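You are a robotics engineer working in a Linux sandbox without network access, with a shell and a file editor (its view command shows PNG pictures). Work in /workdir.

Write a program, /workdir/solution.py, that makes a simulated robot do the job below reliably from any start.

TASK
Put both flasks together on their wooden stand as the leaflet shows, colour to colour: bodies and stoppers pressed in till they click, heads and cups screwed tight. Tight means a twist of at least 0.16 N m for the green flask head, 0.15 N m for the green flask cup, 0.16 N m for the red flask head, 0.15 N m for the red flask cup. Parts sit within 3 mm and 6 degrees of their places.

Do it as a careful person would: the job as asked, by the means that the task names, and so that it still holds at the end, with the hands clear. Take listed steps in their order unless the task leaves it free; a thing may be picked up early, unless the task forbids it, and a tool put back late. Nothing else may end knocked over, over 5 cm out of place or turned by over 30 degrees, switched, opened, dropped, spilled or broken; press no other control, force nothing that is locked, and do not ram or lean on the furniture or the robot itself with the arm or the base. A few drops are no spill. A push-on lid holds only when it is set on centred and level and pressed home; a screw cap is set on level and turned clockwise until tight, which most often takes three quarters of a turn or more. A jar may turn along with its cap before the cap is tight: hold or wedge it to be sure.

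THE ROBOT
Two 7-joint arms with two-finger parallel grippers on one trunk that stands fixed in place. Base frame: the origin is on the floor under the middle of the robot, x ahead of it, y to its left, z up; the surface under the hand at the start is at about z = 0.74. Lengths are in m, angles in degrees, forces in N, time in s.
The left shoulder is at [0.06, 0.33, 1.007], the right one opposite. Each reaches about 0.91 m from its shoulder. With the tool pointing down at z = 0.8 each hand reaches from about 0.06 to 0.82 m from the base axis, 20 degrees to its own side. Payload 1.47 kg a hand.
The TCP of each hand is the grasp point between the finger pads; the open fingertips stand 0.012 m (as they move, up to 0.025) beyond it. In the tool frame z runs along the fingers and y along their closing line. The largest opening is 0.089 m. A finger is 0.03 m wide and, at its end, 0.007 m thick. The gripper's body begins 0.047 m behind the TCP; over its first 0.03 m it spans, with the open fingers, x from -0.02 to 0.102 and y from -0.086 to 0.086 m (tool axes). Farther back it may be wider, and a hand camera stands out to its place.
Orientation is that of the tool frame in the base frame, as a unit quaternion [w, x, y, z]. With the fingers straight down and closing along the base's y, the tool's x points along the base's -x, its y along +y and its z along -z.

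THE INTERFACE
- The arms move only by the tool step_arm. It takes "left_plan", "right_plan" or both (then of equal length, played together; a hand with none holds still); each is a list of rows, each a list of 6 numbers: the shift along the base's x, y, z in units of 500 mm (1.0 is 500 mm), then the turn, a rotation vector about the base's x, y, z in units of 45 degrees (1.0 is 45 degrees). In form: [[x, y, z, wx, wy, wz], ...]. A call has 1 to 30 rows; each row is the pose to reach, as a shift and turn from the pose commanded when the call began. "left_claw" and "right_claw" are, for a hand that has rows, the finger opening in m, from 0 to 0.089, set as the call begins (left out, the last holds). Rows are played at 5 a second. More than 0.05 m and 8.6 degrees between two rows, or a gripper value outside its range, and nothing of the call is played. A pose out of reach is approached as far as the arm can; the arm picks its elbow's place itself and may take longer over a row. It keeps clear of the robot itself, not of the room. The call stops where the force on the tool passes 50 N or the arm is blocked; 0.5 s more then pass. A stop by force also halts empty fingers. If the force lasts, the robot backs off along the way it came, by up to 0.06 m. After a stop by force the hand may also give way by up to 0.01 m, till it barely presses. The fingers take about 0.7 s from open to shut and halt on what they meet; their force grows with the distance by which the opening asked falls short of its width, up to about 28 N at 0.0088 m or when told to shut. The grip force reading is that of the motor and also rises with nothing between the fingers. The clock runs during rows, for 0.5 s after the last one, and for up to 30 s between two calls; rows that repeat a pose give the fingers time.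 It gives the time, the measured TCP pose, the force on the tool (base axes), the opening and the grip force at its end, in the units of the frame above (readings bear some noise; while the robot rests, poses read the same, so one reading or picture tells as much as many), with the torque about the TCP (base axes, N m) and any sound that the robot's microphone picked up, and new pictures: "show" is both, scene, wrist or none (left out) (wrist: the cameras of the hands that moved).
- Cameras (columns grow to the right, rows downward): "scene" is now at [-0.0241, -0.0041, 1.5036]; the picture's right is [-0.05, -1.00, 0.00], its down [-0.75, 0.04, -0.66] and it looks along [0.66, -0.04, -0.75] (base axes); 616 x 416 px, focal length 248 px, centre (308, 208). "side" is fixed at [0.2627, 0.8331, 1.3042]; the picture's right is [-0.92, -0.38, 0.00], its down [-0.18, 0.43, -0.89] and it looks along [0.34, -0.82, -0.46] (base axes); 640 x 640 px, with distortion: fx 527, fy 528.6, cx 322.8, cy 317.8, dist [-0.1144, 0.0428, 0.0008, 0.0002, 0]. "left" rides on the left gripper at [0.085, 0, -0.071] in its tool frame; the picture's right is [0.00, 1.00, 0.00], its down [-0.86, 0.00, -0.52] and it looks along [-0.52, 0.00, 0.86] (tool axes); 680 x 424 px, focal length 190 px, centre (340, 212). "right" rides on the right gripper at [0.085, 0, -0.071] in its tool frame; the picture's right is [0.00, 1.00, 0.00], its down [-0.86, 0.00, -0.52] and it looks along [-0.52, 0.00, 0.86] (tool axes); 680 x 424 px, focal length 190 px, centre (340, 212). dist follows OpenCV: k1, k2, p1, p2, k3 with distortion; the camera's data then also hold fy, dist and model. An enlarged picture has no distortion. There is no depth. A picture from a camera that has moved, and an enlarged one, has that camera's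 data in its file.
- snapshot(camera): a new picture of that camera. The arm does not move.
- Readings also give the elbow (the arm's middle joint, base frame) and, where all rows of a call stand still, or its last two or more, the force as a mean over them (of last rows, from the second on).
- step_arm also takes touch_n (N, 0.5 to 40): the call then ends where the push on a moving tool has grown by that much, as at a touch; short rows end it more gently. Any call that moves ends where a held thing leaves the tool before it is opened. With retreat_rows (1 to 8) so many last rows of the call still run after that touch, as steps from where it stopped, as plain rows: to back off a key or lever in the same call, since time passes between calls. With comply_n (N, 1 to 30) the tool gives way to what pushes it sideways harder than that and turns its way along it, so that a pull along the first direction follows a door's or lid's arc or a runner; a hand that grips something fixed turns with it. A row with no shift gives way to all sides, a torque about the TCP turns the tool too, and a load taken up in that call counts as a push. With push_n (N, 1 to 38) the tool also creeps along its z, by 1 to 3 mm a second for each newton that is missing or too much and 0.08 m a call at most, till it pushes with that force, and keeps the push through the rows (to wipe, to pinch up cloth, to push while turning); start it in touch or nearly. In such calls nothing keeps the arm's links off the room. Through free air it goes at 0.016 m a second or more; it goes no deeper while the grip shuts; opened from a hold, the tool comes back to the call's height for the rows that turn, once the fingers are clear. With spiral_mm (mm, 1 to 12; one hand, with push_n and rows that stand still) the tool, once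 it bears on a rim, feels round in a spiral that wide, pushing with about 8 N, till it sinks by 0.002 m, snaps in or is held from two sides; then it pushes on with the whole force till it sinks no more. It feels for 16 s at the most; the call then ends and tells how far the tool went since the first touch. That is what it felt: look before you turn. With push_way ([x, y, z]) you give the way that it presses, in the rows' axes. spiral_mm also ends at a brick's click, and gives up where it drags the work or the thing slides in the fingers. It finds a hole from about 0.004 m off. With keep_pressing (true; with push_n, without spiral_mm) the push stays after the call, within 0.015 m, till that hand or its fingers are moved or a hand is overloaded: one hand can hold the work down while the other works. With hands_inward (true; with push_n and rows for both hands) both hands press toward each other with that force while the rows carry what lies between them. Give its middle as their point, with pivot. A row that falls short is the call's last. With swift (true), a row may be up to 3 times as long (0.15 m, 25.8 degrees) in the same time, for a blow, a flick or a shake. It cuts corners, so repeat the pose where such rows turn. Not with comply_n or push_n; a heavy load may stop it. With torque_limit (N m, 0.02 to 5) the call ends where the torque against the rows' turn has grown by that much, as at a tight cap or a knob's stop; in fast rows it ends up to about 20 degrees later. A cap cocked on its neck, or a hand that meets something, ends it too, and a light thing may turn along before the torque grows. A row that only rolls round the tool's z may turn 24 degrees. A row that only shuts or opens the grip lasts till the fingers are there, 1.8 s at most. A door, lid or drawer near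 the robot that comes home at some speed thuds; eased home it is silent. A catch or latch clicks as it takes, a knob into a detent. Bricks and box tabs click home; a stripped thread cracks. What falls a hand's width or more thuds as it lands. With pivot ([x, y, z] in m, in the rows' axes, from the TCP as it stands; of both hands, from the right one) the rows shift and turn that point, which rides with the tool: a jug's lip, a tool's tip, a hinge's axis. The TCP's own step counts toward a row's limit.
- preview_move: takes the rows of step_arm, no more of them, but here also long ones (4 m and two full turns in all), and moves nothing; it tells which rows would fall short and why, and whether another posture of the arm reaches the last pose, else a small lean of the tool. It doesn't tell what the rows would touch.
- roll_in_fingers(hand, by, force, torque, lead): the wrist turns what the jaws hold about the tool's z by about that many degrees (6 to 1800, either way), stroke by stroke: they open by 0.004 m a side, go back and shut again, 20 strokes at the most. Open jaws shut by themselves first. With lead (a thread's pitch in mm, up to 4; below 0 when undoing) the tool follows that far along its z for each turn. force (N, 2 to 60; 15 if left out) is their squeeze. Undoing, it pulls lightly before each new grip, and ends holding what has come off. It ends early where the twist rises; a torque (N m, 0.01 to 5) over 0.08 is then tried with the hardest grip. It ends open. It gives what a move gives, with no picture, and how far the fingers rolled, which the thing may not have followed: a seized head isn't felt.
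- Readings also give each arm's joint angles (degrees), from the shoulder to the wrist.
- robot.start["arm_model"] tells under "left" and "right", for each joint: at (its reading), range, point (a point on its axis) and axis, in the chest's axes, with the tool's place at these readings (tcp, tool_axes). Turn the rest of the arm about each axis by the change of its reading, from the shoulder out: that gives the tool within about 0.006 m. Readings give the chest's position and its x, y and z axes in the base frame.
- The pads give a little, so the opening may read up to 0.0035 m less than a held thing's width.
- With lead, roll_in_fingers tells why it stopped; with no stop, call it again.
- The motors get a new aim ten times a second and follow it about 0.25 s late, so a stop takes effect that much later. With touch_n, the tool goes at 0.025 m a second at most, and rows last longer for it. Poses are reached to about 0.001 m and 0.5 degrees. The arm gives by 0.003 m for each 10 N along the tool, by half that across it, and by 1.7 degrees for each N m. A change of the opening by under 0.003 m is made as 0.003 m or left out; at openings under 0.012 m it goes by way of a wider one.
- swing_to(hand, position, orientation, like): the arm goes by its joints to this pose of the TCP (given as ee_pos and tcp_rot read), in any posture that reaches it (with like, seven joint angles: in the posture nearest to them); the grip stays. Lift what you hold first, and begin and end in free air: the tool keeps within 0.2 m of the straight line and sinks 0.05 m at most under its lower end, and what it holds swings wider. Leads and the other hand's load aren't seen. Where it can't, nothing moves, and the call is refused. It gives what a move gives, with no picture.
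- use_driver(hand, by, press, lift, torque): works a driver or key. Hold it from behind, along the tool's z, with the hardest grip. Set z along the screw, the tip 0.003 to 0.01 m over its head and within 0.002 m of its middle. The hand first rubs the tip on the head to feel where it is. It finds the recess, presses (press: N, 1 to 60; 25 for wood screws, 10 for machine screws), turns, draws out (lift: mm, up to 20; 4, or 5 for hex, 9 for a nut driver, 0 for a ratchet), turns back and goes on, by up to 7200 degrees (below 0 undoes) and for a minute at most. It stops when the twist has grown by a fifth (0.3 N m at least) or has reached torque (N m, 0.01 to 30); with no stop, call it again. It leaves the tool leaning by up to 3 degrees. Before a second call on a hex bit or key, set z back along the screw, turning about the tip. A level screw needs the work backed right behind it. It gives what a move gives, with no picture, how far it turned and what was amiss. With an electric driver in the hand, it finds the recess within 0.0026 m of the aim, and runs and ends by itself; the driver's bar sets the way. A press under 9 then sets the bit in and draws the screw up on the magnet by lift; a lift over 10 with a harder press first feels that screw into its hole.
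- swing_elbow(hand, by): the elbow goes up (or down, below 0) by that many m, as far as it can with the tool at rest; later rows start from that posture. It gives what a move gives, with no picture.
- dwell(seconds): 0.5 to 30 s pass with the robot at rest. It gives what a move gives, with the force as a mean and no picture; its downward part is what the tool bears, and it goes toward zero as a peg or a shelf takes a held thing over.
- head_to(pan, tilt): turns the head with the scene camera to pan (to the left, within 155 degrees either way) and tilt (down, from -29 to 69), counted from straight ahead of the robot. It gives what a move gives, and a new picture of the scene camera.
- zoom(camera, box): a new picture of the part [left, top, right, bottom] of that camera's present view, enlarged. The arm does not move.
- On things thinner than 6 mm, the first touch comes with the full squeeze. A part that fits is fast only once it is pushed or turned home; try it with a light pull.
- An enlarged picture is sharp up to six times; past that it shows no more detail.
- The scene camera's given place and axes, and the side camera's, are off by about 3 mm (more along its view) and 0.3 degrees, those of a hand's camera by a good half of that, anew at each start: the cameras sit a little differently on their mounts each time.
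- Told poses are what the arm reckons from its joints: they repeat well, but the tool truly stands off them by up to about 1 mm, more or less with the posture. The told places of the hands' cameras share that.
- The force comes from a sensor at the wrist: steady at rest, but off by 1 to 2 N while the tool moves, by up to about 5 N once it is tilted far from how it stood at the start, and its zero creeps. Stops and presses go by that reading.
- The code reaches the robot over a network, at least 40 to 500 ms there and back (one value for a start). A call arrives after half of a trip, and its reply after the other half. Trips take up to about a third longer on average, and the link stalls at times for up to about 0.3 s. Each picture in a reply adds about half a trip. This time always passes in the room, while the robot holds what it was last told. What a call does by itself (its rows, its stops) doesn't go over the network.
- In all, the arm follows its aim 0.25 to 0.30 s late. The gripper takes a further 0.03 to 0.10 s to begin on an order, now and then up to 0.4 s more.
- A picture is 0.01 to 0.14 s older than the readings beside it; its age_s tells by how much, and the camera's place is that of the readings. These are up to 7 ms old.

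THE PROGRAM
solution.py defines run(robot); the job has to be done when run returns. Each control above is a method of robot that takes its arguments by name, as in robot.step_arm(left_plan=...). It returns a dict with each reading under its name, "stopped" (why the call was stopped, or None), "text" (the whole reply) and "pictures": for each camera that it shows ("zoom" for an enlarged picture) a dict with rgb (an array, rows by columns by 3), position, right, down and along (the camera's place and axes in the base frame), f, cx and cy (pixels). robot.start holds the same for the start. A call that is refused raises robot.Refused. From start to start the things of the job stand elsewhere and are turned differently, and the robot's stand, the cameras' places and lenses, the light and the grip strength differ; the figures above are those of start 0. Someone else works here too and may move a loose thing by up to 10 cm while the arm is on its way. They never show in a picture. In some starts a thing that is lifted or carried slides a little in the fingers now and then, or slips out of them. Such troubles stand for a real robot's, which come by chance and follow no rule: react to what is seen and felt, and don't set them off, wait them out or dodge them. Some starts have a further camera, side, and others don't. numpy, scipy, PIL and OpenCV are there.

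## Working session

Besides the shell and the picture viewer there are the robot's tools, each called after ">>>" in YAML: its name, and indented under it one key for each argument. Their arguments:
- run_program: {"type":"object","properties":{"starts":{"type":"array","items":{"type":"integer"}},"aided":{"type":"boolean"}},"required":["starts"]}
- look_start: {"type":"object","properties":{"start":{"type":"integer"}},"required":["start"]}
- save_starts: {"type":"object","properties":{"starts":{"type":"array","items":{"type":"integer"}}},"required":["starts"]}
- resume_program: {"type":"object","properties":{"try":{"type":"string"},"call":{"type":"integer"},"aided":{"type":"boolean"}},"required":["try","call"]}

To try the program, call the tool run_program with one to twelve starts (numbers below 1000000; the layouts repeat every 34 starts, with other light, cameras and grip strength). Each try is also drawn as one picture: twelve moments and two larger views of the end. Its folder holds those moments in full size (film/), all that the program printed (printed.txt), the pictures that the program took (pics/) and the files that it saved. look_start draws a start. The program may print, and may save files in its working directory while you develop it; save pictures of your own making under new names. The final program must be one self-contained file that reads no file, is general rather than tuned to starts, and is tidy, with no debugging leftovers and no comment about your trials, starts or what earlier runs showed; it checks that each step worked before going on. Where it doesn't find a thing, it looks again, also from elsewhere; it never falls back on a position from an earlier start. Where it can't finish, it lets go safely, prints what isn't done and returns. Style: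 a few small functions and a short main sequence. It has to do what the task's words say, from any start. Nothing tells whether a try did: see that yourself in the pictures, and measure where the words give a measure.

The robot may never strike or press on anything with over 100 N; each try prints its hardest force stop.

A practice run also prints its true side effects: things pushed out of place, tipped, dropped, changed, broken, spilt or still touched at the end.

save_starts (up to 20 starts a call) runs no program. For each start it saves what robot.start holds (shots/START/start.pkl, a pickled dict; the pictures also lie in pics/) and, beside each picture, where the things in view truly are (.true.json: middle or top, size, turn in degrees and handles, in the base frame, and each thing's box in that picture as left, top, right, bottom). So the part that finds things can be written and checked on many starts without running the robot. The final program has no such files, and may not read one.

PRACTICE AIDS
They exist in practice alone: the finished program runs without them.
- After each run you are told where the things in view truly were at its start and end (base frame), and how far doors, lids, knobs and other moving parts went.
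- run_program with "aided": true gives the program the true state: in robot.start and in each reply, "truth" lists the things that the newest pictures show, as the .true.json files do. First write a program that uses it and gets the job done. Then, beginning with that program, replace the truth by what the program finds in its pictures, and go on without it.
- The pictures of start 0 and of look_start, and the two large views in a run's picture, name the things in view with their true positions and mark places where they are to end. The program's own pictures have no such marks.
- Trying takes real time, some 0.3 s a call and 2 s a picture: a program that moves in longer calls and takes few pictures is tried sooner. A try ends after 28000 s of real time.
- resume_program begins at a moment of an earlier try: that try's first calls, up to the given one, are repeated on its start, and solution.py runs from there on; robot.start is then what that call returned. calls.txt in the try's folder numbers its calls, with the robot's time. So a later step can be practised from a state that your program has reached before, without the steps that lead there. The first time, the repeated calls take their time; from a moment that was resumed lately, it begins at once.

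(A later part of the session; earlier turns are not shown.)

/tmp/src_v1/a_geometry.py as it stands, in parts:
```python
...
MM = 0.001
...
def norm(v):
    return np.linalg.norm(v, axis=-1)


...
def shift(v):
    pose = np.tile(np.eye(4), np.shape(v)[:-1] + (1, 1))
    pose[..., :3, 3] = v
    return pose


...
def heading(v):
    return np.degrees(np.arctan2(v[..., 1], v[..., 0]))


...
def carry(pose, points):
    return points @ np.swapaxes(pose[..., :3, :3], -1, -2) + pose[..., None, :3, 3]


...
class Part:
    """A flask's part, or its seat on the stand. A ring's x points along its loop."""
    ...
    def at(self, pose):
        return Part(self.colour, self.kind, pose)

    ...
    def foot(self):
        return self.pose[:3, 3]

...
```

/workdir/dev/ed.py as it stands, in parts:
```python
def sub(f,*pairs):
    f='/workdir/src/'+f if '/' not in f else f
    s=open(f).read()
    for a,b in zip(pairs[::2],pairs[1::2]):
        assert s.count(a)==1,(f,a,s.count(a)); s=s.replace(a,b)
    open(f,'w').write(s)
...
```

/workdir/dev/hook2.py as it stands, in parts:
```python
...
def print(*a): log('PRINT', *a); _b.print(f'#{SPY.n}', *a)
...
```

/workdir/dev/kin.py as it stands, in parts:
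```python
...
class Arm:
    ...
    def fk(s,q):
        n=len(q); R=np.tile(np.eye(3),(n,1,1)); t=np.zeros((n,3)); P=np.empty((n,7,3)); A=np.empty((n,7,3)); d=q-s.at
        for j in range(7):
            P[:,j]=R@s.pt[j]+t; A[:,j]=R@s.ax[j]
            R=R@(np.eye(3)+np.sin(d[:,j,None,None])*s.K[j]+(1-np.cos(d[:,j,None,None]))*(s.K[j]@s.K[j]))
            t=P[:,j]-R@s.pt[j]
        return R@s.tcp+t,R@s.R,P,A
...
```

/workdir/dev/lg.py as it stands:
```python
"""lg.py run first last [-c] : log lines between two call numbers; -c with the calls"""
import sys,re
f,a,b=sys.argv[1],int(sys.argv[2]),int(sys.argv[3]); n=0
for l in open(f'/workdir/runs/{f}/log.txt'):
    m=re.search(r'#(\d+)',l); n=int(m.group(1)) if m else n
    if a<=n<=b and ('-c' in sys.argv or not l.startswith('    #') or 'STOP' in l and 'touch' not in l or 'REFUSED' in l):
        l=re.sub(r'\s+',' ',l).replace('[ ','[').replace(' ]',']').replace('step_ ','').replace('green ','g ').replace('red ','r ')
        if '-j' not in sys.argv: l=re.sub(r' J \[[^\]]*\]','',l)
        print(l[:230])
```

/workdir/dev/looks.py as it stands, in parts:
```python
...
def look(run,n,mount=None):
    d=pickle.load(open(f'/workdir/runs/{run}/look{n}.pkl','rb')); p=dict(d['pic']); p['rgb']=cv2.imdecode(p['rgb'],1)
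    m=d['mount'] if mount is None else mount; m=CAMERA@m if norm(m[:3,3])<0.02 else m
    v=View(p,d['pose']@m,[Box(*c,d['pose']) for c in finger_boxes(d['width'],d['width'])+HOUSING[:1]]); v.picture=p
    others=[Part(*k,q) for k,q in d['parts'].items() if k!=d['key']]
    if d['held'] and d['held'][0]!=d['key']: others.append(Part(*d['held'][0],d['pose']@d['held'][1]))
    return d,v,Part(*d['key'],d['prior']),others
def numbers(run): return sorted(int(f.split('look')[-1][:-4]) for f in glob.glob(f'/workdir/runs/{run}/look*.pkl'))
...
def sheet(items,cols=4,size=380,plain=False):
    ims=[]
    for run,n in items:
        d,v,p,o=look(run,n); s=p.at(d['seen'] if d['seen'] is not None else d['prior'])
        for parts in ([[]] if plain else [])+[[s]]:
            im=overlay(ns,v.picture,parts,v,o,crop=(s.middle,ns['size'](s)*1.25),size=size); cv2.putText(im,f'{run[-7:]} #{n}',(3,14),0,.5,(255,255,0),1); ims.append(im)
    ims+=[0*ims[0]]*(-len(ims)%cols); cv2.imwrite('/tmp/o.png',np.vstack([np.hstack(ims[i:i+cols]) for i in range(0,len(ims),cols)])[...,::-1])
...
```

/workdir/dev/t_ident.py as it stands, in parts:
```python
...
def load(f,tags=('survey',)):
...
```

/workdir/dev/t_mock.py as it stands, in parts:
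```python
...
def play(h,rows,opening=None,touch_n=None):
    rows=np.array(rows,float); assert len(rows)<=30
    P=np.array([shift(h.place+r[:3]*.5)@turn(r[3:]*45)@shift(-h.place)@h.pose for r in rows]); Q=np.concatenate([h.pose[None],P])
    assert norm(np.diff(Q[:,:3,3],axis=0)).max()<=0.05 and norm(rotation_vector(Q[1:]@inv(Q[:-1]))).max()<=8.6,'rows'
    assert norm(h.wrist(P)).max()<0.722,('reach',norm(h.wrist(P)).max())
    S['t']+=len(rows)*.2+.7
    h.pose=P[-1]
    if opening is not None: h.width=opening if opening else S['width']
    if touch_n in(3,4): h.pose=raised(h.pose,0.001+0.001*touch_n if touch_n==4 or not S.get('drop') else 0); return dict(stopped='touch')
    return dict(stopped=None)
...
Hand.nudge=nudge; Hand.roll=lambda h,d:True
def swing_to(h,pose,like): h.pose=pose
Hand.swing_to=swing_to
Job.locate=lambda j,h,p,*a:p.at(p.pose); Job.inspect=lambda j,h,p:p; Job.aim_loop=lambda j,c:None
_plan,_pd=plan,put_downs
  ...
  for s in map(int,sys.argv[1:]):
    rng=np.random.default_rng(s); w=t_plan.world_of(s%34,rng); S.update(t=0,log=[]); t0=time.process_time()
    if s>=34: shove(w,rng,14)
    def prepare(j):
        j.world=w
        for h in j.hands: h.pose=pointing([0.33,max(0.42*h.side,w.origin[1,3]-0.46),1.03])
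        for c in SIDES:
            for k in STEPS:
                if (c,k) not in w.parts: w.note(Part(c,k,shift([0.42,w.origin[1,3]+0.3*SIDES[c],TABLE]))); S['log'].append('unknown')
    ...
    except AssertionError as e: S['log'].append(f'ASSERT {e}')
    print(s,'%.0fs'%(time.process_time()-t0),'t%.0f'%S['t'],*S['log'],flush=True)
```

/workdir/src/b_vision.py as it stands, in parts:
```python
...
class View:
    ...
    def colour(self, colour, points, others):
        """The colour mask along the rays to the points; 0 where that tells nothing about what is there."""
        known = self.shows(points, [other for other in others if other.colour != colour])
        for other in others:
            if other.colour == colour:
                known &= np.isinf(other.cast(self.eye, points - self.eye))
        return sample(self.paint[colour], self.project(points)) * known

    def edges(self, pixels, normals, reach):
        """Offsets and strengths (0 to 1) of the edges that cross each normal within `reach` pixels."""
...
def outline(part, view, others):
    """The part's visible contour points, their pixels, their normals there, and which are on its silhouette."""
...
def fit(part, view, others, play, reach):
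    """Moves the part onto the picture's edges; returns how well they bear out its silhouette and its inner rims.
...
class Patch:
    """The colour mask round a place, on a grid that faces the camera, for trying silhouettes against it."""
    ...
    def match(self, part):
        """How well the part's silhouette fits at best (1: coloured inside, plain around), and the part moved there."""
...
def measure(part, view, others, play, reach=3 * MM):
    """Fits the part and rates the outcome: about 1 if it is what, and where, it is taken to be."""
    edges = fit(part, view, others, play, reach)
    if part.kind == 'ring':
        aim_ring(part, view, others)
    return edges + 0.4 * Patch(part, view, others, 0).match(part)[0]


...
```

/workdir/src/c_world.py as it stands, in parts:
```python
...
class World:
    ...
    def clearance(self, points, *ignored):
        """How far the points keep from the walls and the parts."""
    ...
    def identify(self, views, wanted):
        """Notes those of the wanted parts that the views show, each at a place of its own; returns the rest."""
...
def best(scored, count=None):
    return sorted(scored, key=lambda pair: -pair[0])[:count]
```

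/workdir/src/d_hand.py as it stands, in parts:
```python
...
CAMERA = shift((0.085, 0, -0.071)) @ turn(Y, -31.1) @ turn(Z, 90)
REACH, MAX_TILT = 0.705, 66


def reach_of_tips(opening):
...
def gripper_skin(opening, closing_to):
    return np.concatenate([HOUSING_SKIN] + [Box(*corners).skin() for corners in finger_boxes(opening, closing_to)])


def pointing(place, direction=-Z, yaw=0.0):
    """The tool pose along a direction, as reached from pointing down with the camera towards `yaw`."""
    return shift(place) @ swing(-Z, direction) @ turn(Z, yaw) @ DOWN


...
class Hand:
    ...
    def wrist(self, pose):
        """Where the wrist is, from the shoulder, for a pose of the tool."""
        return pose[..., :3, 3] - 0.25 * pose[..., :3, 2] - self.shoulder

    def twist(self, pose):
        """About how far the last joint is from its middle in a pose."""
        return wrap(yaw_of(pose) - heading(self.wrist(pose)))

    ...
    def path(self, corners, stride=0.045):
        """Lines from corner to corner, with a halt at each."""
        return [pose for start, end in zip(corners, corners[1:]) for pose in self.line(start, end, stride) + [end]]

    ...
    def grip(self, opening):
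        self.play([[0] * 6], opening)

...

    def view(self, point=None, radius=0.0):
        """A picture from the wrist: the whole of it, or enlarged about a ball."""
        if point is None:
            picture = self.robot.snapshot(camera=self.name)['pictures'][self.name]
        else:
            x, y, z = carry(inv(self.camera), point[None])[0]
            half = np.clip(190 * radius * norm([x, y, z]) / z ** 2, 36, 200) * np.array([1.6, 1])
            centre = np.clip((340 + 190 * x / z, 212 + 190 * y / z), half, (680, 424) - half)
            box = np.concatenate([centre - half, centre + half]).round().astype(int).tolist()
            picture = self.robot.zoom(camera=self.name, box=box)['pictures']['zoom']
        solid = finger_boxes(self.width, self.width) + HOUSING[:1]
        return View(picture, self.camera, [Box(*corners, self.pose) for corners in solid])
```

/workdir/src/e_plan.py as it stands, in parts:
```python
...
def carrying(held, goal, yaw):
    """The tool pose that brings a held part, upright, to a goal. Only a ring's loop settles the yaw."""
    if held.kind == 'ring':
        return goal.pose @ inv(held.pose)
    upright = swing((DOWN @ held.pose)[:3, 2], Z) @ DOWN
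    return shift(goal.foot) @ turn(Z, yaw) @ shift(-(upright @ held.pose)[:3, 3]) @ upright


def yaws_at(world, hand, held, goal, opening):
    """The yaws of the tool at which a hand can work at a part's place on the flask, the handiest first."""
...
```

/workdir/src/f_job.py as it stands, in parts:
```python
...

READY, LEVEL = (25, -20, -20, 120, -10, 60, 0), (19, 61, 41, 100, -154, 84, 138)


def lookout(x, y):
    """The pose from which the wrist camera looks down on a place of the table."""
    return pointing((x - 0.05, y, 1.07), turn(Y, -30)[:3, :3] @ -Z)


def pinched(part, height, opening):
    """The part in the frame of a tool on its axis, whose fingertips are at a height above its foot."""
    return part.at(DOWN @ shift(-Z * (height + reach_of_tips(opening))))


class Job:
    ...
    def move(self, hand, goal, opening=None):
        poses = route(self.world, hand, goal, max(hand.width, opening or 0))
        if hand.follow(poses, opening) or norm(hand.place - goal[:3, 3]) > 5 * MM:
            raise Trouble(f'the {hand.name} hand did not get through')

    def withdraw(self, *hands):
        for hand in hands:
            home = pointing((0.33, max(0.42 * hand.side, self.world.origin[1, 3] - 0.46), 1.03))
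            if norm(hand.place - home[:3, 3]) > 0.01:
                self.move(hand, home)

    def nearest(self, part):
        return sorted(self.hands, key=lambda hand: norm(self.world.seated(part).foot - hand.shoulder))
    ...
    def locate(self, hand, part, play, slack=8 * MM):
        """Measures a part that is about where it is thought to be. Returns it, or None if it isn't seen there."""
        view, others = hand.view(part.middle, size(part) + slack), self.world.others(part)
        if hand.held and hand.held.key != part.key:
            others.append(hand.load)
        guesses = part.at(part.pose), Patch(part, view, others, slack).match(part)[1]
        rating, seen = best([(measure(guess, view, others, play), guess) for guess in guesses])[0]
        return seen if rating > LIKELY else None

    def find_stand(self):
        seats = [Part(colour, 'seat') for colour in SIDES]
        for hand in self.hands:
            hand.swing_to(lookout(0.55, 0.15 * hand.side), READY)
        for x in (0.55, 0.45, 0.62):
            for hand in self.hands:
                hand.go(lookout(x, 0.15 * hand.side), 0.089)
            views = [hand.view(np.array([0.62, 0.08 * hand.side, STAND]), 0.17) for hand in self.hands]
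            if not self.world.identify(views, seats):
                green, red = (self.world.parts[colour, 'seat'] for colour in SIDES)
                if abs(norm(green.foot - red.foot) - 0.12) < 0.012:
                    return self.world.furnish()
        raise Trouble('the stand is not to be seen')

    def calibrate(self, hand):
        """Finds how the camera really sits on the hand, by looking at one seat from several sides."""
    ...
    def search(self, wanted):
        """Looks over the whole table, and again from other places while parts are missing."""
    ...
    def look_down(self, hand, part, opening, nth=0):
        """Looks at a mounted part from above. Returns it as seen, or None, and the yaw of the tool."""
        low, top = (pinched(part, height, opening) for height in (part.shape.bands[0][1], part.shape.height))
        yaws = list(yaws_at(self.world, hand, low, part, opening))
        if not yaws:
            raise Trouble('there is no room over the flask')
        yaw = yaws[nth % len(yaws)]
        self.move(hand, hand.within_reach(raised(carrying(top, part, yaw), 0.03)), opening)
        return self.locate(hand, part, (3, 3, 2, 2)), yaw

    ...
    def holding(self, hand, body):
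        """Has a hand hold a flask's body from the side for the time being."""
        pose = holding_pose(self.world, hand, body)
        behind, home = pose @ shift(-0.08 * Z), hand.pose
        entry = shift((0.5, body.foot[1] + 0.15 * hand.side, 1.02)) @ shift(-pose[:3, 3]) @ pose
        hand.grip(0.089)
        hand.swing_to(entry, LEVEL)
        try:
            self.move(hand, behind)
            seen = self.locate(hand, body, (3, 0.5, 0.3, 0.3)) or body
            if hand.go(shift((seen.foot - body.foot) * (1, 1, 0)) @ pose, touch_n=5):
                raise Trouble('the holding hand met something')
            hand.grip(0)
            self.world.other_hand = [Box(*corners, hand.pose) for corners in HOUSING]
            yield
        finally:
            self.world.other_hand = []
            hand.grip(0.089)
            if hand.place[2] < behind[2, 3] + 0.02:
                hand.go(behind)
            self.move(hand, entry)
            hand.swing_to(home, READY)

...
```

```bash
cd /workdir; cat > /tmp/d3.py <<'E'
import sys,re; sys.path.insert(0,'/workdir/dev')
from t_mock import *
from kin import Arm,Rot
st=pickle.load(open('/workdir/shots/24/start.pkl','rb')); a=Arm(st,'right')
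for run,sy in ((9,.06),(13,.06),(17,.06),(19,.11),(24,.16),(28,.01)):
    rows=[]
    for l in open(f'/workdir/runs/022_start{run}/log.txt'):
        m=re.match(r'\s+#(\d+) t\d+ (\w+) r .* J \[([^\]]*)\]',l)
        if m and 'blocked' not in l:
            J=np.array(m[3].split(),float); x,Q,P,A=a.fk(np.radians(J)[None]); w=sy-.64
            rows.append((round((P[0,3,1]-w)*1e3),round((P[0,5,1]-w)*1e3),round((P[0,6,1]-w)*1e3),int(m[1])))
    print(run,'elbow',sorted(rows)[:3],'wrist',sorted(rows,key=lambda r:r[1])[:3])
E
python3 /tmp/d3.py; python3 dev/lg.py 022_start28 140 165 -c | cut -c1-210;  python3 dev/lg.py 022_start28 232 252 -c | cut -c1-210
```

```text
9 elbow [(82, 156, 181, 90), (95, 156, 177, 315), (95, 156, 178, 300)] wrist [(82, 156, 181, 90), (95, 156, 179, 181), (95, 156, 178, 300)]
13 elbow [(185, 355, 402, 316), (185, 359, 408, 475), (190, 356, 401, 490)] wrist [(202, 177, 175, 314), (202, 177, 175, 315), (216, 181, 177, 300)]
17 elbow [(82, 156, 179, 490), (82, 156, 181, 475), (149, 342, 404, 506)] wrist [(82, 156, 181, 475), (82, 156, 179, 490), (171, 177, 183, 382)]
19 elbow [(162, 171, 176, 7), (179, 235, 297, 151), (180, 242, 303, 148)] wrist [(162, 171, 176, 7), (261, 193, 176, 29), (274, 196, 176, 56)]
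24 elbow [(108, 169, 184, 7), (133, 176, 188, 80), (133, 176, 188, 81)] wrist [(108, 169, 184, 7), (133, 176, 188, 80), (133, 176, 188, 81)]
28 elbow [(82, 183, 217, 384), (83, 187, 220, 350), (83, 187, 221, 316)] wrist [(215, 139, 141, 165), (212, 142, 142, 169), (212, 142, 142, 170)]
 #140 t251 l plan=4 claw=0.07 [653.4 70.9 937.3] F [0.9 -0.5 -0.1] Tz 0.01 w 69.8 
 #141 locate g body 1.11 moved [-0.1 -1. 1.2] [652.8 69.5 827.1] t0.1 ERR [0.8 -0.5 1.1] t0 
 #142 t254 l plan=12 [329.3 419.4 1029.8] F [0.7 -0.5 -0.2] Tz 0.01 w 69.8 
 mount r body (after #142, t254) 
 pick r body (after #142, t254) 
 #143 preview right every row is in reach 
 plan right direct=False cost 180 pitch 45 tilt 52 yaw -94 gap 9 roomy=True 0.2s 
 #144 t260 r plan=20 claw=0.072 [851. -366. 856.2] F [1.4 -0.4 -1.3] Tz 0.14 w 72.8 
 #145 inspect r body [106.4 5.8 -2.5] moved [0.3 0.3 -0.4] [870.1 -339.8 767.2] t89.9 ERR [0.1 0.2 0.2] t90 
 #146 preview right every row is in reach 
 plan right direct=False cost 201 pitch 45 tilt 52 yaw -93 gap 9 roomy=True 0.2s 
 #147 t264 r plan=8 claw=0.072 [850.9 -367.4 855.9] F [1.2 -0.5 -1.1] Tz 0.13 w 72.8 
 #148 t268 r plan=3 touch_n=5 [851.9 -367.1 785.7] F [1. -0.4 -1.1] Tz 0.11 w 72.8 
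 #149 t270 r plan=1 claw=0.0 [851.9 -367.2 785.7] F [1.2 -0.4 -0.9] Tz 0.11 w 53.3 
 put_down right (after #149, t270) 
 #150 preview right every row is in reach 
 #151 t272 r plan=20 [851.3 -366.5 966.7] F [1.4 0.1 -0.2] Tz 0.13 w 0.0 STOP stopped in row 6 (right hand): the held thing left the tool; 
PRINT r body: it slipped out of the fingers 
 #152 t276 r plan=17 [329.8 -420.4 1029.9] F [0.3 0.3 -0.2] Tz -0.01 w 0.0 
 mount r body (after #152, t276) 
 search (after #152, t276) 
 #153 t279 l plan=9 claw=0.089 [531. 128.8 1070.] F [0.1 -0.2 -0.1] Tz 0.02 w 88.7 
 #155 t282 l plan=9 claw=0.089 [531.5 449.7 1069.3] F [0.3 -0.8 -0.4] Tz 0.07 w 88.7 
 #157 t285 l plan=6 [330. 419.5 1031.1] F [0.6 -0.3 0.1] Tz 0.01 w 88.7 
 #158 t288 r plan=10 claw=0.089 [531. -110.2 1070.3] F [0.8 -0.3 -0.5] Tz 0.01 w 88.7 
 #160 t291 r plan=9 claw=0.089 [531. -431.3 1069.1] F [0.8 -0.2 -0.5] Tz 0.01 w 88.7 
 #163 t294 r plan=6 [329.9 -420.1 1030.6] F [0. 0.2 0.2] Tz -0.01 w 88.7 
 identify 1 views; missing 
 r body [816.1 -386.6 767.3] t89.8 ERR [0.1 0.4 0.3] t90 
 pick r body (after #163, t294) 
 #164 preview right every row is in reach 
 plan right direct=False cost 79 pitch 60 tilt 33 yaw -99 gap 9 roomy=True 0.3s 
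 #165 t299 r plan=17 claw=0.072 [805.4 -417.5 851.] F [0.6 -0.4 -0.5] Tz 0.06 w 71.9 
 #232 preview left every row is in reach 
 plan left direct=True cost 4 pitch 0 tilt 0 yaw -10 gap 9 roomy=True 0.2s 
 #233 t417 l plan=3 claw=0.066 [350.6 1.1 835.5] F [0.2 -0.7 0.2] Tz 0.01 w 65.7 
 #234 t421 l plan=3 touch_n=5 [350.1 1.3 765.4] F [0. -0.5 0.2] Tz 0.01 w 65.7 
 #235 t423 l plan=1 claw=0.0 [349.4 2.1 764.7] F [0.1 -0.4 0.3] Tz 0.01 w 48.0 
 set_in left (after #235, t423) 
 #236 t428 l plan=20 [633.4 65.8 944.] F [-0.2 -0.3 0.4] Tz 0.02 w 48.0 
 #237 t429 l plan=4 [654.3 71.6 925.1] F [0.3 -0.7 0.5] Tz 0.01 w 48.0 
 #238 locate g ring 0.96 moved [0.7 -0.1 1.2] [654.2 71. 906.2] t0.5 y90 ERR [0.2 0.5 1.2] t0 y90.0 
 #239 locate g body 1.06 moved [-0.3 -1.2 0.6] [652.7 69.4 826.4] t0.2 ERR [0.7 -0.6 0.4] t0 
 #240 t432 l plan=2 [652.9 69.1 916.] F [0.3 -0.6 0.2] Tz 0.02 w 48.0 
 #241 t434 l plan=2 touch_n=4 [653.9 70.2 888.4] F [0. -0.2 1.3] Tz 0.01 w 48.0 STOP stopped in row 2 (left hand): the force on the tool changed 
 #242 t435 l plan=1 claw=0.066 [653.9 70.2 888.4] F [0.1 -0.1 0.7] Tz 0.01 w 66.0 
 check left g ring (after #242, t435) 
 #243 t440 l plan=20 claw=0.07 [653.3 69.7 928.2] F [0. -0.1 0.5] Tz 0.01 w 70.1 
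 #244 t444 l plan=15 claw=0.07 [652.5 69.2 921.6] F [0. -0.3 0.6] Tz 0.01 w 70.1 
 #245 locate g ring 0.32 None 
 #246 t446 l plan=2 claw=0.07 [652.5 69.3 921.6] F [0.1 -0.4 0.7] Tz 0.01 w 70.1 
 #247 locate g ring 0.34 None 
 #248 t448 l plan=2 claw=0.07 [652.6 69.3 920.5] F [0.3 -0.4 0.7] Tz 0.01 w 70.1 
 #249 locate g ring 0.31 None 
PRINT g ring: it is not in its place 
 #250 t453 l plan=17 [330.5 419.7 1029.9] F [0.2 -0.5 0.4] Tz 0.02 w 70.1 
 mount g ring (after #250, t453) 
 search (after #250, t453) 
 #251 t456 l plan=9 claw=0.089 [531. 129.1 1069.8] F [-0.1 -0.7 0.] Tz 0.06 w 88.7 
```

```bash
cd /workdir; grep -h "locate.*ring" runs/022_start*/log.txt | awk '{print $5}' | sort -n | tr '\n' ' '; grep -n "locate red ring" runs/022_start28/log.txt | cut -c1-60;  grep -n "locate green ring" runs/022_start3/log.txt | cut -c1-60; python3 - <<'E'
import sys; sys.path.insert(0,'dev')
from looks import *
n=[k for k in numbers('022_start28') if 410<k<423][-1]
sheet([('022_start28',245),('022_start28',n),('022_start28',238),('020_start0',196)],plain=True)
E
```

```text
0.30 0.31 0.32 0.34 0.34 0.36 0.39 0.72 0.73 0.73 0.74 0.74 0.74 0.75 0.75 0.76 0.76 0.76 0.77 0.87 0.90 0.93 0.93 0.94 0.94 0.94 0.94 0.95 0.95 0.95 0.95 0.95 0.95 0.96 0.96 0.96 0.98 1.09 1.10 1.11 1.12 401:   #396 locate red ring 1.10 moved [ 0.6 -0.2  0.6] [452
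420:   #411 locate red ring 0.94 moved [ 0.   0.2 -0.1] [653
428:   #418 locate red ring 0.36 None
430:   #420 locate red ring 0.39 None
432:   #422 locate red ring 0.34 None
226:   #193 locate green ring 0.94 moved [ 0.2 -0.2 -0.4] [6
233:   #199 locate green ring 0.30 None
235:   #201 locate green ring 0.76 moved [ 0.3  0.3 -0.1] [6
```

View /tmp/o.png

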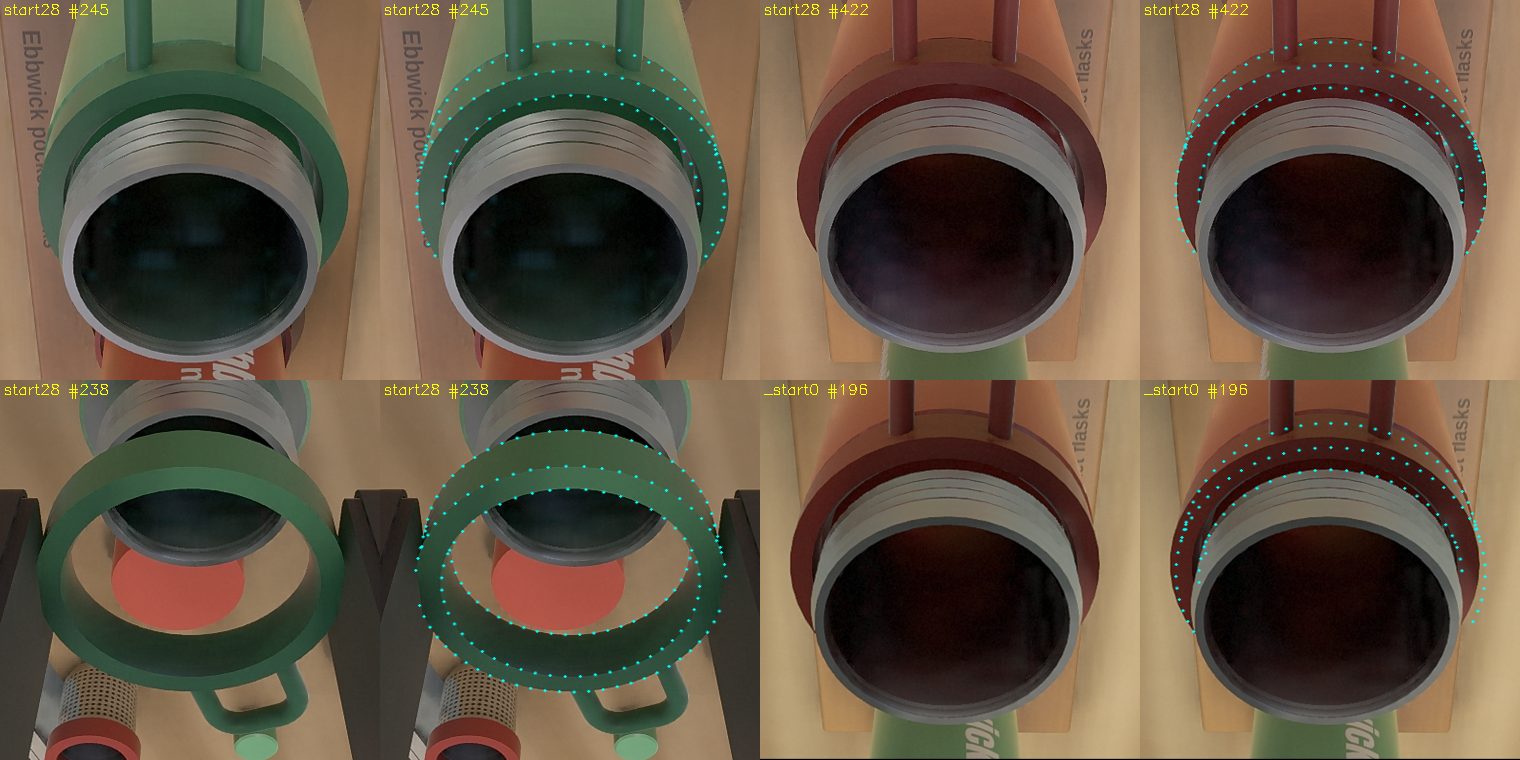

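```bash
cd /workdir; cat > /tmp/d4.py <<'E'
import sys; sys.path.insert(0,'dev')
from looks import *
for run,n in (('022_start28',245),('022_start28',422),('022_start3',199),('022_start3',201)):
    d,v,p,o=look(run,n); q=p.at(p.pose)
    e=fit(q,v,o,(3,3,2,2),3*MM); pts,pix,nor,outer=outline(q,v,o)
    off,st=v.edges(pix,nor,2); sup=(st*np.exp(-.5*(off/1.)**2)).max(1)
    print(run,n,'edges %.2f patch %.2f'%(e,Patch(q,v,o,0).match(q)[0]),(q.foot-p.foot)*1e3,round(q.tilt,1),len(pts),outer.sum(),'%.2f %.2f'%(sup[outer].mean(),sup[~outer].mean()), [str(x) for x in o if x.kind=='body'], 'radius of body', [x.foot*1e3 for x in o if x.key==(p.colour,'body')])
E
python3 /tmp/d4.py
```

```text
022_start28 245 edges 0.25 patch 0.10 [-0.8 -2.8  1. ] 1.0 81 55 0.19 0.28 ['green body', 'red body'] radius of body [array([652.7,  69.2, 763.9])]
022_start28 422 edges 0.29 patch 0.13 [-0.5  2.2  2.1] 0.8 86 58 0.28 0.27 ['green body', 'red body'] radius of body [array([653.7, -49.7, 763.9])]
022_start3 199 edges 0.25 patch 0.12 [-0.3 -2.1 -0.3] 0.8 55 29 0.36 0.16 ['green body', 'red body'] radius of body [array([654.2, -30.3, 763.4])]
022_start3 201 edges 0.70 patch 0.15 [ 0.3  0.3 -0.1] 0.2 97 67 0.73 0.84 ['green body', 'red body'] radius of body [array([654.2, -30.3, 763.4])]
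```

```bash
cd /workdir; cat > dev/stats.py <<'E'
"""stats.py run-glob : ratings and errors of locate, by step and kind"""
import sys,re,glob,collections,numpy as np
np.set_printoptions(precision=1,suppress=True,linewidth=200)
S=collections.defaultdict(list)
for f in sorted(glob.glob(f'/workdir/runs/{sys.argv[1]}/log.txt')):
    ctx=cur=''; run=f.split('/')[-2]
    for l in open(f):
        m=re.match(r'  (mount|pick|put_down|set_in|press|screw|check|aim_loop|search)\b(.*)',l)
        if m: ctx=m[1]; cur=m[2].split()[1] if ctx=='mount' else cur
        m=re.match(r'\s+#(\d+) locate (\w+) (\w+) ([-\d.]+) (.*)',l)
        if m:
            e=re.search(r'ERR \[([^\]]*)\]',m[5]); mv=re.search(r'moved \[([^\]]*)\]',m[5])
            S[ctx,m[3],'own' if m[3]==cur else 'for '+cur].append((float(m[4]),run[-7:].replace('start','s').lstrip('_')+'#'+m[1],np.array(e[1].split(),float) if e else None,np.array(mv[1].split(),float) if mv else None))
for k,v in sorted(S.items()):
    r=sorted(v,key=lambda x:x[0]); E=np.array([x[2] for x in v if x[2] is not None]).reshape(-1,3); M=np.array([x[3] for x in v if x[3] is not None]).reshape(-1,3)
    print(*k,len(v),'min %.2f %s med %.2f'%(r[0][0],r[0][1],r[len(r)//2][0]),*(['ERR xy %.1f z %.1f..%.1f'%(np.abs(E[:,:2]).max(),E[:,2].min(),E[:,2].max())] if len(E) else []),*(['moved xy %.1f z %.1f..%.1f'%(np.abs(M[:,:2]).max(),M[:,2].min(),M[:,2].max())] if len(M) else []))
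E
python3 dev/stats.py '022_*'; python3 dev/lg.py 022_start9 270 296 | cut -c1-200; python3 dev/lg.py 022_start14 220 232 -c | cut -c1-200
```

```text
 seat for  80 min 1.86 s17#18 med 2.10 moved xy 5.1 z -4.3..3.1
aim_loop cup own 21 min 0.75 s17#519 med 0.85 ERR xy 1.0 z -1.5..-0.4 moved xy 1.5 z -1.8..-0.7
check body own 16 min 0.85 s17#200 med 1.04 ERR xy 1.2 z -0.2..1.1 moved xy 1.1 z 0.2..1.6
check boot own 16 min 1.41 s24#73 med 1.64 ERR xy 1.0 z -0.7..0.9 moved xy 1.3 z -0.3..1.0
check cup own 9 min 0.79 s17#502 med 0.85 ERR xy 1.0 z -1.7..-0.1 moved xy 1.2 z -1.6..-0.3
check head own 11 min 0.93 s17#342 med 1.04 ERR xy 0.7 z -0.9..1.0 moved xy 1.6 z 0.2..1.8
check ring own 21 min 0.30 s3#199 med 0.74 ERR xy 1.2 z -1.2..-0.2 moved xy 1.8 z -0.1..1.0
check stopper own 10 min 0.72 s17#408 med 0.79 ERR xy 1.1 z -0.8..0.6 moved xy 1.0 z -0.2..1.1
check strainer own 14 min 1.51 s17#264 med 1.62 ERR xy 1.4 z 0.6..2.5 moved xy 1.1 z 1.6..3.2
pick strainer own 1 min 1.55 s9#287 med 1.55 ERR xy 1.5 z 3.3..3.3 moved xy 2.6 z 0.9..0.9
press body own 16 min 0.84 s17#188 med 1.05 ERR xy 1.1 z -0.2..1.3 moved xy 1.6 z -0.4..1.1
press stopper own 10 min 0.74 s14#415 med 0.77 ERR xy 0.7 z -0.5..0.9 moved xy 0.6 z -0.1..0.9
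put_down body own 16 min 0.40 s28#174 med 0.81 ERR xy 1.5 z -2.3..1.1 moved xy 2.5 z -2.8..1.7
put_down cup own 6 min 0.89 s17#464 med 0.96 ERR xy 0.8 z -0.8..-0.4 moved xy 0.9 z -1.0..-0.3
put_down head own 3 min 1.20 s3#341 med 1.29 ERR xy 1.1 z -0.4..0.6 moved xy 0.5 z -0.4..0.7
put_down ring own 4 min 1.09 s14#213 med 1.11 ERR xy 1.0 z -0.6..0.7 moved xy 0.6 z -0.0..0.6
put_down stopper own 7 min 1.05 s17#377 med 1.18 ERR xy 0.9 z -0.8..2.4 moved xy 1.1 z -3.1..1.2
put_down strainer own 7 min 1.12 s13#229 med 1.32 ERR xy 1.2 z -0.6..2.8 moved xy 1.1 z -0.1..2.1
screw body for cup 9 min 0.54 s17#493 med 0.58 ERR xy 1.8 z -6.5..-0.3 moved xy 2.6 z -6.1..0.3
screw body for head 11 min 0.67 s13#285 med 0.73 ERR xy 2.0 z -7.0..-0.1 moved xy 2.0 z -6.1..0.3
screw cup own 9 min 0.82 s17#497 med 0.85 ERR xy 0.9 z -1.8..0.1 moved xy 1.7 z -1.2..0.4
screw head own 11 min 0.98 s17#337 med 1.06 ERR xy 0.9 z -1.0..0.8 moved xy 1.6 z -0.1..1.6
set_in body for head 11 min 0.62 s13#277 med 0.80 ERR xy 1.0 z -1.1..0.0 moved xy 0.9 z -0.4..0.2
set_in body for ring 16 min 0.66 s17#228 med 0.82 ERR xy 1.1 z -0.4..0.4 moved xy 1.2 z 0.1..1.0
set_in body for strainer 12 min 0.73 s17#276 med 0.99 ERR xy 0.8 z -1.0..0.1 moved xy 0.8 z -0.1..0.3
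set_in body own 16 min 0.89 s17#182 med 1.14 ERR xy 1.1 z -0.5..1.1 moved xy 0.9 z -0.1..1.0
set_in boot for body 16 min 1.00 s17#183 med 1.27 ERR xy 1.2 z -0.6..0.4 moved xy 1.4 z -0.1..0.2
set_in boot own 16 min 1.35 s3#84 med 1.44 ERR xy 1.2 z -1.0..0.6 moved xy 1.2 z -0.9..0.8
set_in cup own 9 min 0.80 s17#484 med 0.85 ERR xy 1.3 z -2.0..0.1 moved xy 1.0 z -1.5..0.1
set_in head for cup 9 min 0.98 s17#485 med 1.04 ERR xy 1.0 z -1.5..0.2 moved xy 1.0 z -0.8..0.2
set_in head for stopper 10 min 1.03 s17#436 med 1.08 ERR xy 0.9 z -1.1..-0.3 moved xy 1.5 z -0.4..0.2
set_in head own 11 min 1.07 s17#291 med 1.22 ERR xy 1.0 z -0.8..1.3 moved xy 1.0 z -0.5..1.3
set_in ring own 16 min 0.87 s17#227 med 0.95 ERR xy 1.1 z -0.8..1.2 moved xy 1.7 z -0.4..1.4
set_in seat for boot 16 min 1.17 s3#85 med 1.50 moved xy 1.0 z -0.5..0.2
set_in stopper own 10 min 0.89 s17#391 med 0.93 ERR xy 1.1 z -0.6..1.4 moved xy 1.1 z -2.6..0.9
set_in strainer own 12 min 1.15 s17#258 med 1.26 ERR xy 1.1 z -0.1..2.2 moved xy 1.2 z -1.4..2.0
 set_in left (after #270, t439) 
 #272 locate r strainer 1.24 moved [0.7 -1.1 2.] [603.7 -0.4 941.2] t0.4 ERR [0.7 -0.4 2.2] t0 
 #273 locate r body 0.91 moved [-0.4 -0.1 0.3] [602.8 1. 834.5] t0.2 ERR [-0.2 -0. -0.5] t0 
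 check left r strainer (after #276, t448) 
 #278 locate r strainer 1.67 moved [0.6 -0.4 3.] [603.6 0.6 895.3] t0.3 ERR [0.6 -0.4 2.3] t0 
 #280 locate r strainer 1.62 moved [0.7 0.7 3.2] [603.7 1.7 895.5] t0.4 ERR [0.7 0.7 2.5] t0 
 #283 locate r strainer 1.65 moved [-1.1 -0.1 3.1] [601.9 0.9 895.4] t0.4 ERR [-1.1 -0.1 2.4] t0 
PRINT r strainer: it is not in its place 
 mount r strainer (after #284, t463) 
 pick r strainer (after #284, t463) 
 plan right direct=True cost 13 pitch 0 tilt 0 yaw -0 gap 9 roomy=True 0.4s 
 #287 locate r strainer 1.55 moved [2.6 0.8 0.9] [604.5 1.7 896.3] t1.1 ERR [1.5 0.7 3.3] t0 
 #287 inspect r strainer [154.9 151.8] moved [2.6 0.8 0.9] [604.5 1.7 896.3] t1.1 ERR [1.5 0.7 3.3] t0 
 plan right direct=True cost 13 pitch 0 tilt 1 yaw -0 gap 9 roomy=True 0.2s 
 set_in right (after #291, t474) 
 #293 locate r strainer 1.26 moved [-0.3 -0.7 -1.4] [602.5 0.8 937.7] t1.2 ERR [0.5 0.8 1.7] t1 
 #294 locate r body 0.97 moved [0.2 0.3 0.2] [603.2 1.2 834.5] t0.3 ERR [0.2 0.2 -0.5] t0 
 #220 t365 r plan=13 claw=0.072 [452.4 -0.1 834.3] F [-0.2 -0.3 -0.2] Tz 0.01 w 72.5 
 #221 inspect r ring [102.7 50. 41.7 40.6] moved [-0.5 -0.1 -0.1] [451.7 0. 744.5] t0.1 y110 ERR [-0.2 0. 0.5] t0 y110.0 
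 #222 preview right every row is in reach 
 plan right direct=True cost 2 pitch 0 tilt 0 yaw 80 gap 9 roomy=True 0.3s 
 #223 t367 r plan=2 claw=0.072 [452.2 0. 834.2] F [0. 0.3 -0.2] Tz 0.00 w 72.5 
 #224 t370 r plan=3 touch_n=5 [451.6 0.3 763.4] F [-0.2 -0.1 -0.4] Tz 0.00 w 72.5 
 #225 t372 r plan=1 claw=0.0 [451.9 -0.3 764.3] F [0.1 -1. 2.4] Tz 0.01 w 0.0 
 #226 t374 r plan=1 claw=0.072 [451.1 0.2 763.9] F [-0.1 0. -0.2] Tz 0.00 w 72.0 
PRINT r ring: the fingers did not get hold of it 
 #227 t378 r plan=15 [330.2 -419.5 1030.2] F [0.1 0.2 -0.3] Tz 0.01 w 72.0 
 mount r ring (after #227, t378) 
 pick r ring (after #227, t378) 
 #228 preview right every row is in reach 
 plan right direct=True cost 11 pitch 0 tilt 0 yaw -40 gap 9 roomy=True 0.5s 
 #229 t381 r plan=12 claw=0.072 [451.7 0.1 833.] F [-0.2 -0.1 -0.3] Tz 0.00 w 72.0 
PRINT r ring: it is no longer where it was 
 #231 t385 r plan=12 [329.6 -420.5 1030.6] F [0.1 0.2 -0.2] Tz 0.01 w 72.0 
 mount r ring (after #231, t385) 
 search (after #231, t385) 
 #232 t388 l plan=11 claw=0.089 [532.7 30.5 1070.] F [0.1 -1.4 -0.2] Tz 0.09 w 88.4 
```

```bash
cd /workdir; python3 dev/lg.py 022_start14 232 246 | cut -c1-160 | head -8; python3 - <<'E'
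import sys; sys.path.insert(0,'dev')
from ed import *
sub('f_job.py','''        guesses = part.at(part.pose), Patch(part, view, others, slack).match(part)[1]
        rating, seen = best([(measure(guess, view, others, play), guess) for guess in guesses])[0]
''','''        matched = Patch(part, view, others, slack).match(part)[1]
        guesses = (part.at(part.pose), MM), (part.at(part.pose), 3 * MM), (matched, 3 * MM)
        rating, seen = best([(measure(guess, view, others, play, reach), guess) for guess, reach in guesses])[0]
''','''        low, top = (pinched(part, height, opening) for height in (part.shape.bands[0][1], part.shape.height))
        yaws = list(yaws_at(self.world, hand, low, part, opening))
''','''        under = self.world.parts[part.colour, 'body'] if part.kind == 'ring' else part
        low, top = (pinched(under, height, opening) for height in (under.shape.bands[0][1], under.shape.height))
        yaws = list(yaws_at(self.world, hand, low, under, opening))
''','carrying(top, part, yaw), 0.03)), opening)','carrying(top, under, yaw), 0.03)), opening)',
'''            if norm(hand.place - home[:3, 3]) > 0.01:
                self.move(hand, home)
''','''            if norm(hand.place - home[:3, 3]) > 0.01:
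                self.move(hand, home)
            hand.straighten()
''','''        behind, home = pose @ shift(-0.08 * Z), hand.pose
        entry = shift((0.5, body.foot[1] + 0.15 * hand.side, 1.02)) @ shift(-pose[:3, 3]) @ pose
        hand.grip(0.089)
        hand.swing_to(entry, LEVEL)
''','''        behind, upright = pose @ shift(-0.08 * Z), pointing((0.45, body.foot[1] + 0.15 * hand.side, 1.05))
        entry = shift(upright[:3, 3] + (0.05, 0, -0.03) - pose[:3, 3]) @ pose
        self.move(hand, upright, 0.089)
        hand.swing_to(entry, LEVEL)
''','hand.swing_to(home, READY)','hand.straighten(upright)','''            hand.swing_to(lookout(0.55, 0.15 * hand.side), READY)''','''            hand.straighten(lookout(0.55, 0.15 * hand.side))''',
'READY, LEVEL = (25, -20, -20, 120, -10, 60, 0), (19, 61, 41, 100, -154, 84, 138)\n\n\n','')
sub('d_hand.py','REACH, MAX_TILT = 0.705, 66\n','''REACH, MAX_TILT = 0.705, 66
LEVEL = (19, 61, 41, 100, -154, 84, 138)  # joint angles for a hand that points ahead
''','''    def view(self, point=None''','''    def straighten(self, pose=None):
        """Takes up a pose, or keeps the present one, with the elbow upright: it strays sideways as the hand moves."""
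        if pose is not None or abs(self.joints[2]) > 6:
            pose = self.pose if pose is None else pose
            self.swing_to(pose, (heading(self.wrist(pose)), -20, 0, 120, 0, 60, -self.twist(pose)))

    def view(self, point=None''')
sub('dev/t_mock.py','''    h.pose=P[-1]
''','''    for T in P: h.joints=track(h,h.joints,T); watch(h,h.joints)
    h.pose=P[-1]
''','''def swing_to(h,pose,like): h.pose=pose
''','''from kin import Arm,Rot
def track(h,q,T,n=2):
    a=S['arms'][h.name]; q=np.radians(q)[None]
    for _ in range(n):
        x,Q,P,A=a.fk(q); e=np.r_[T[:3,3]-x[0],0.2*Rot.from_matrix(T[:3,:3]@Q[0].T).as_rotvec()]
        J=np.concatenate([np.cross(A[0],x-P[0]),0.2*A[0]],1).T; d=J.T@np.linalg.solve(J@J.T+1e-5*np.eye(6),e); q=q+d*min(1,0.4/max(np.abs(d).max(),1e-9))
    return np.degrees(q[0])
def low(k,v,tag=''):
    if v<S['min'].get(k,(9e9,))[0]: S['min'][k]=(round(v),S['tag']+tag)
def watch(h,q,swing=False):
    a=S['arms'][h.name]; x,Q,P,A=a.fk(np.radians(q)[None]); w=S['w']
    if h.name=='right': low('elbow',1e3*(P[0,3,1]-w.origin[1,3]+0.64),'*'*swing); low('wrist',1e3*(P[0,5,1]-w.origin[1,3]+0.64),'*'*swing)
    low('limit',np.minimum(q-np.degrees(a.lim[:,0]),np.degrees(a.lim[:,1])-q).min(),h.name[0]+'*'*swing); low('J3',-abs(q[2]),h.name[0])
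    if swing:
        T=np.eye(4); T[:3,:3],T[:3,3]=Q[0],x[0]; low('swing',1e3*w.clearance(carry(T,gripper_skin(.089,.089))))
def swing_to(h,pose,like):
    q=track(h,np.array(like,float),pose,25); S['t']+=2.5
    for s in np.linspace(0,1,15): watch(h,h.joints+(q-h.joints)*s,True)
    h.pose,h.joints=pose,q
_mount=Job.mount
def mount(j,p): S['tag']=f'{p.colour[0]}-{p.kind}'; return _mount(j,p)
Job.mount=mount
''',"S.update(t=0,log=[]);","st=pickle.load(open(f'/workdir/shots/{s%34}/start.pkl','rb')); S.update(t=0,log=[],w=w,min={},tag='prep',arms={n:Arm(st,n) for n in('left','right')});",
'''        for h in j.hands: h.pose=pointing([0.33,max(0.42*h.side,w.origin[1,3]-0.46),1.03])
''','''        for h in j.hands: h.straighten(lookout(0.55,0.15*h.side))
        j.withdraw(*j.hands); S['tag']='calib'
        for h in j.hands: j.calibrate(h); j.withdraw(h)
        S['tag']='search'; j.search([Part('green','boot')])
''',"*S['log'],flush=True)","*[f'{k} {v[0]} {v[1]};' for k,v in S['min'].items()],*[l for l in S['log'] if '<<' in l or 'ASS' in l],flush=True)",
"Job.locate=lambda","Job.close_ups=lambda *a:[]; SEARCH=[0]\ndef identify(w,v,wanted): SEARCH[0]+=1; return wanted if SEARCH[0]%3 else []\nWorld.identify=identify\nJob.locate=lambda")
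E
(python3 dev/t_mock.py 24 19 9 13 58 53  > /tmp/m1.txt 2>&1 &) ; timeout 570 python3 dev/t_mock.py 17 20 22 26 3 92 > /tmp/m2.txt 2>&1; sleep 15; sort -n /tmp/m1.txt /tmp/m2.txt | sed 's/<<Both flasks are put together.>>/OK/' | cut -c1-330
```

```text
 identify 1 views; missing 
 r ring [404.6 56.7 744.6] t0.1 y110 ERR [-1.3 -1.3 0.6] t0 y110.0 
 pick r ring (after #242, t401) 
 plan right direct=True cost 9 pitch 0 tilt 0 yaw 80 gap 9 roomy=True 0.4s 
 #245 inspect r ring [105. 43.8 42.1 41.6] moved [0.7 1. -0.] [405.3 57.7 744.5] t0.1 y110 ERR [-0.6 -0.3 0.5] t0 y110.0 
 plan right direct=True cost 1 pitch 0 tilt 0 yaw 80 gap 9 roomy=True 0.3s 
3 59s t750 limit -11 g-cupl; J3 -146 r-headr; swing 203 r-head; elbow 202 g-stopper*; wrist 187 g-ring; OK
9 26s t667 limit -13 r-cupr*; J3 -139 calibr; swing 54 g-cup; elbow 42 calib*; wrist 147 calib; OK
13 48s t731 limit -13 r-cupr*; J3 -152 r-bodyr; swing 56 g-cup; elbow 43 calib*; wrist 147 calib; OK
17 51s t724 limit -13 r-cupr*; J3 -155 r-stopperr; swing 53 g-cup; elbow 42 calib*; wrist 147 calib; OK
19 48s t739 limit -3 r-cupr*; J3 -160 r-bodyr; swing 67 r-body; elbow 28 g-cup*; wrist 126 r-stopper; OK
20 37s t675 limit -25 r-bodyr; J3 -159 g-bodyr; swing -10 r-body; elbow -22 r-body; wrist 147 calib; OK
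22 39s t683 limit -13 r-cupr*; J3 -158 g-bodyr; swing 55 g-cup; elbow 42 calib*; wrist 147 calib; OK
24 36s t669 limit 10 r-cupr*; J3 -111 r-cupr; swing 85 g-strainer; elbow 53 g-head; wrist 155 g-cup*; OK
26 39s t695 limit -13 r-cupr*; J3 -164 r-strainerl; swing 51 g-cup; elbow 43 calib*; wrist 148 calib*; OK
53 39s t697 limit -3 r-cupr*; J3 -159 r-bodyr; swing 67 r-body; elbow 80 r-body; wrist 130 r-stopper; OK
58 34s t667 limit 10 r-cupr*; J3 -111 r-cupr; swing 85 g-strainer; elbow -13 g-strainer*; wrist 141 g-strainer*; OK
92 75s t729 limit 10 r-cupr*; J3 -136 g-strainerl; swing 85 r-boot; elbow -19 r-boot; wrist 119 r-boot; OK
```

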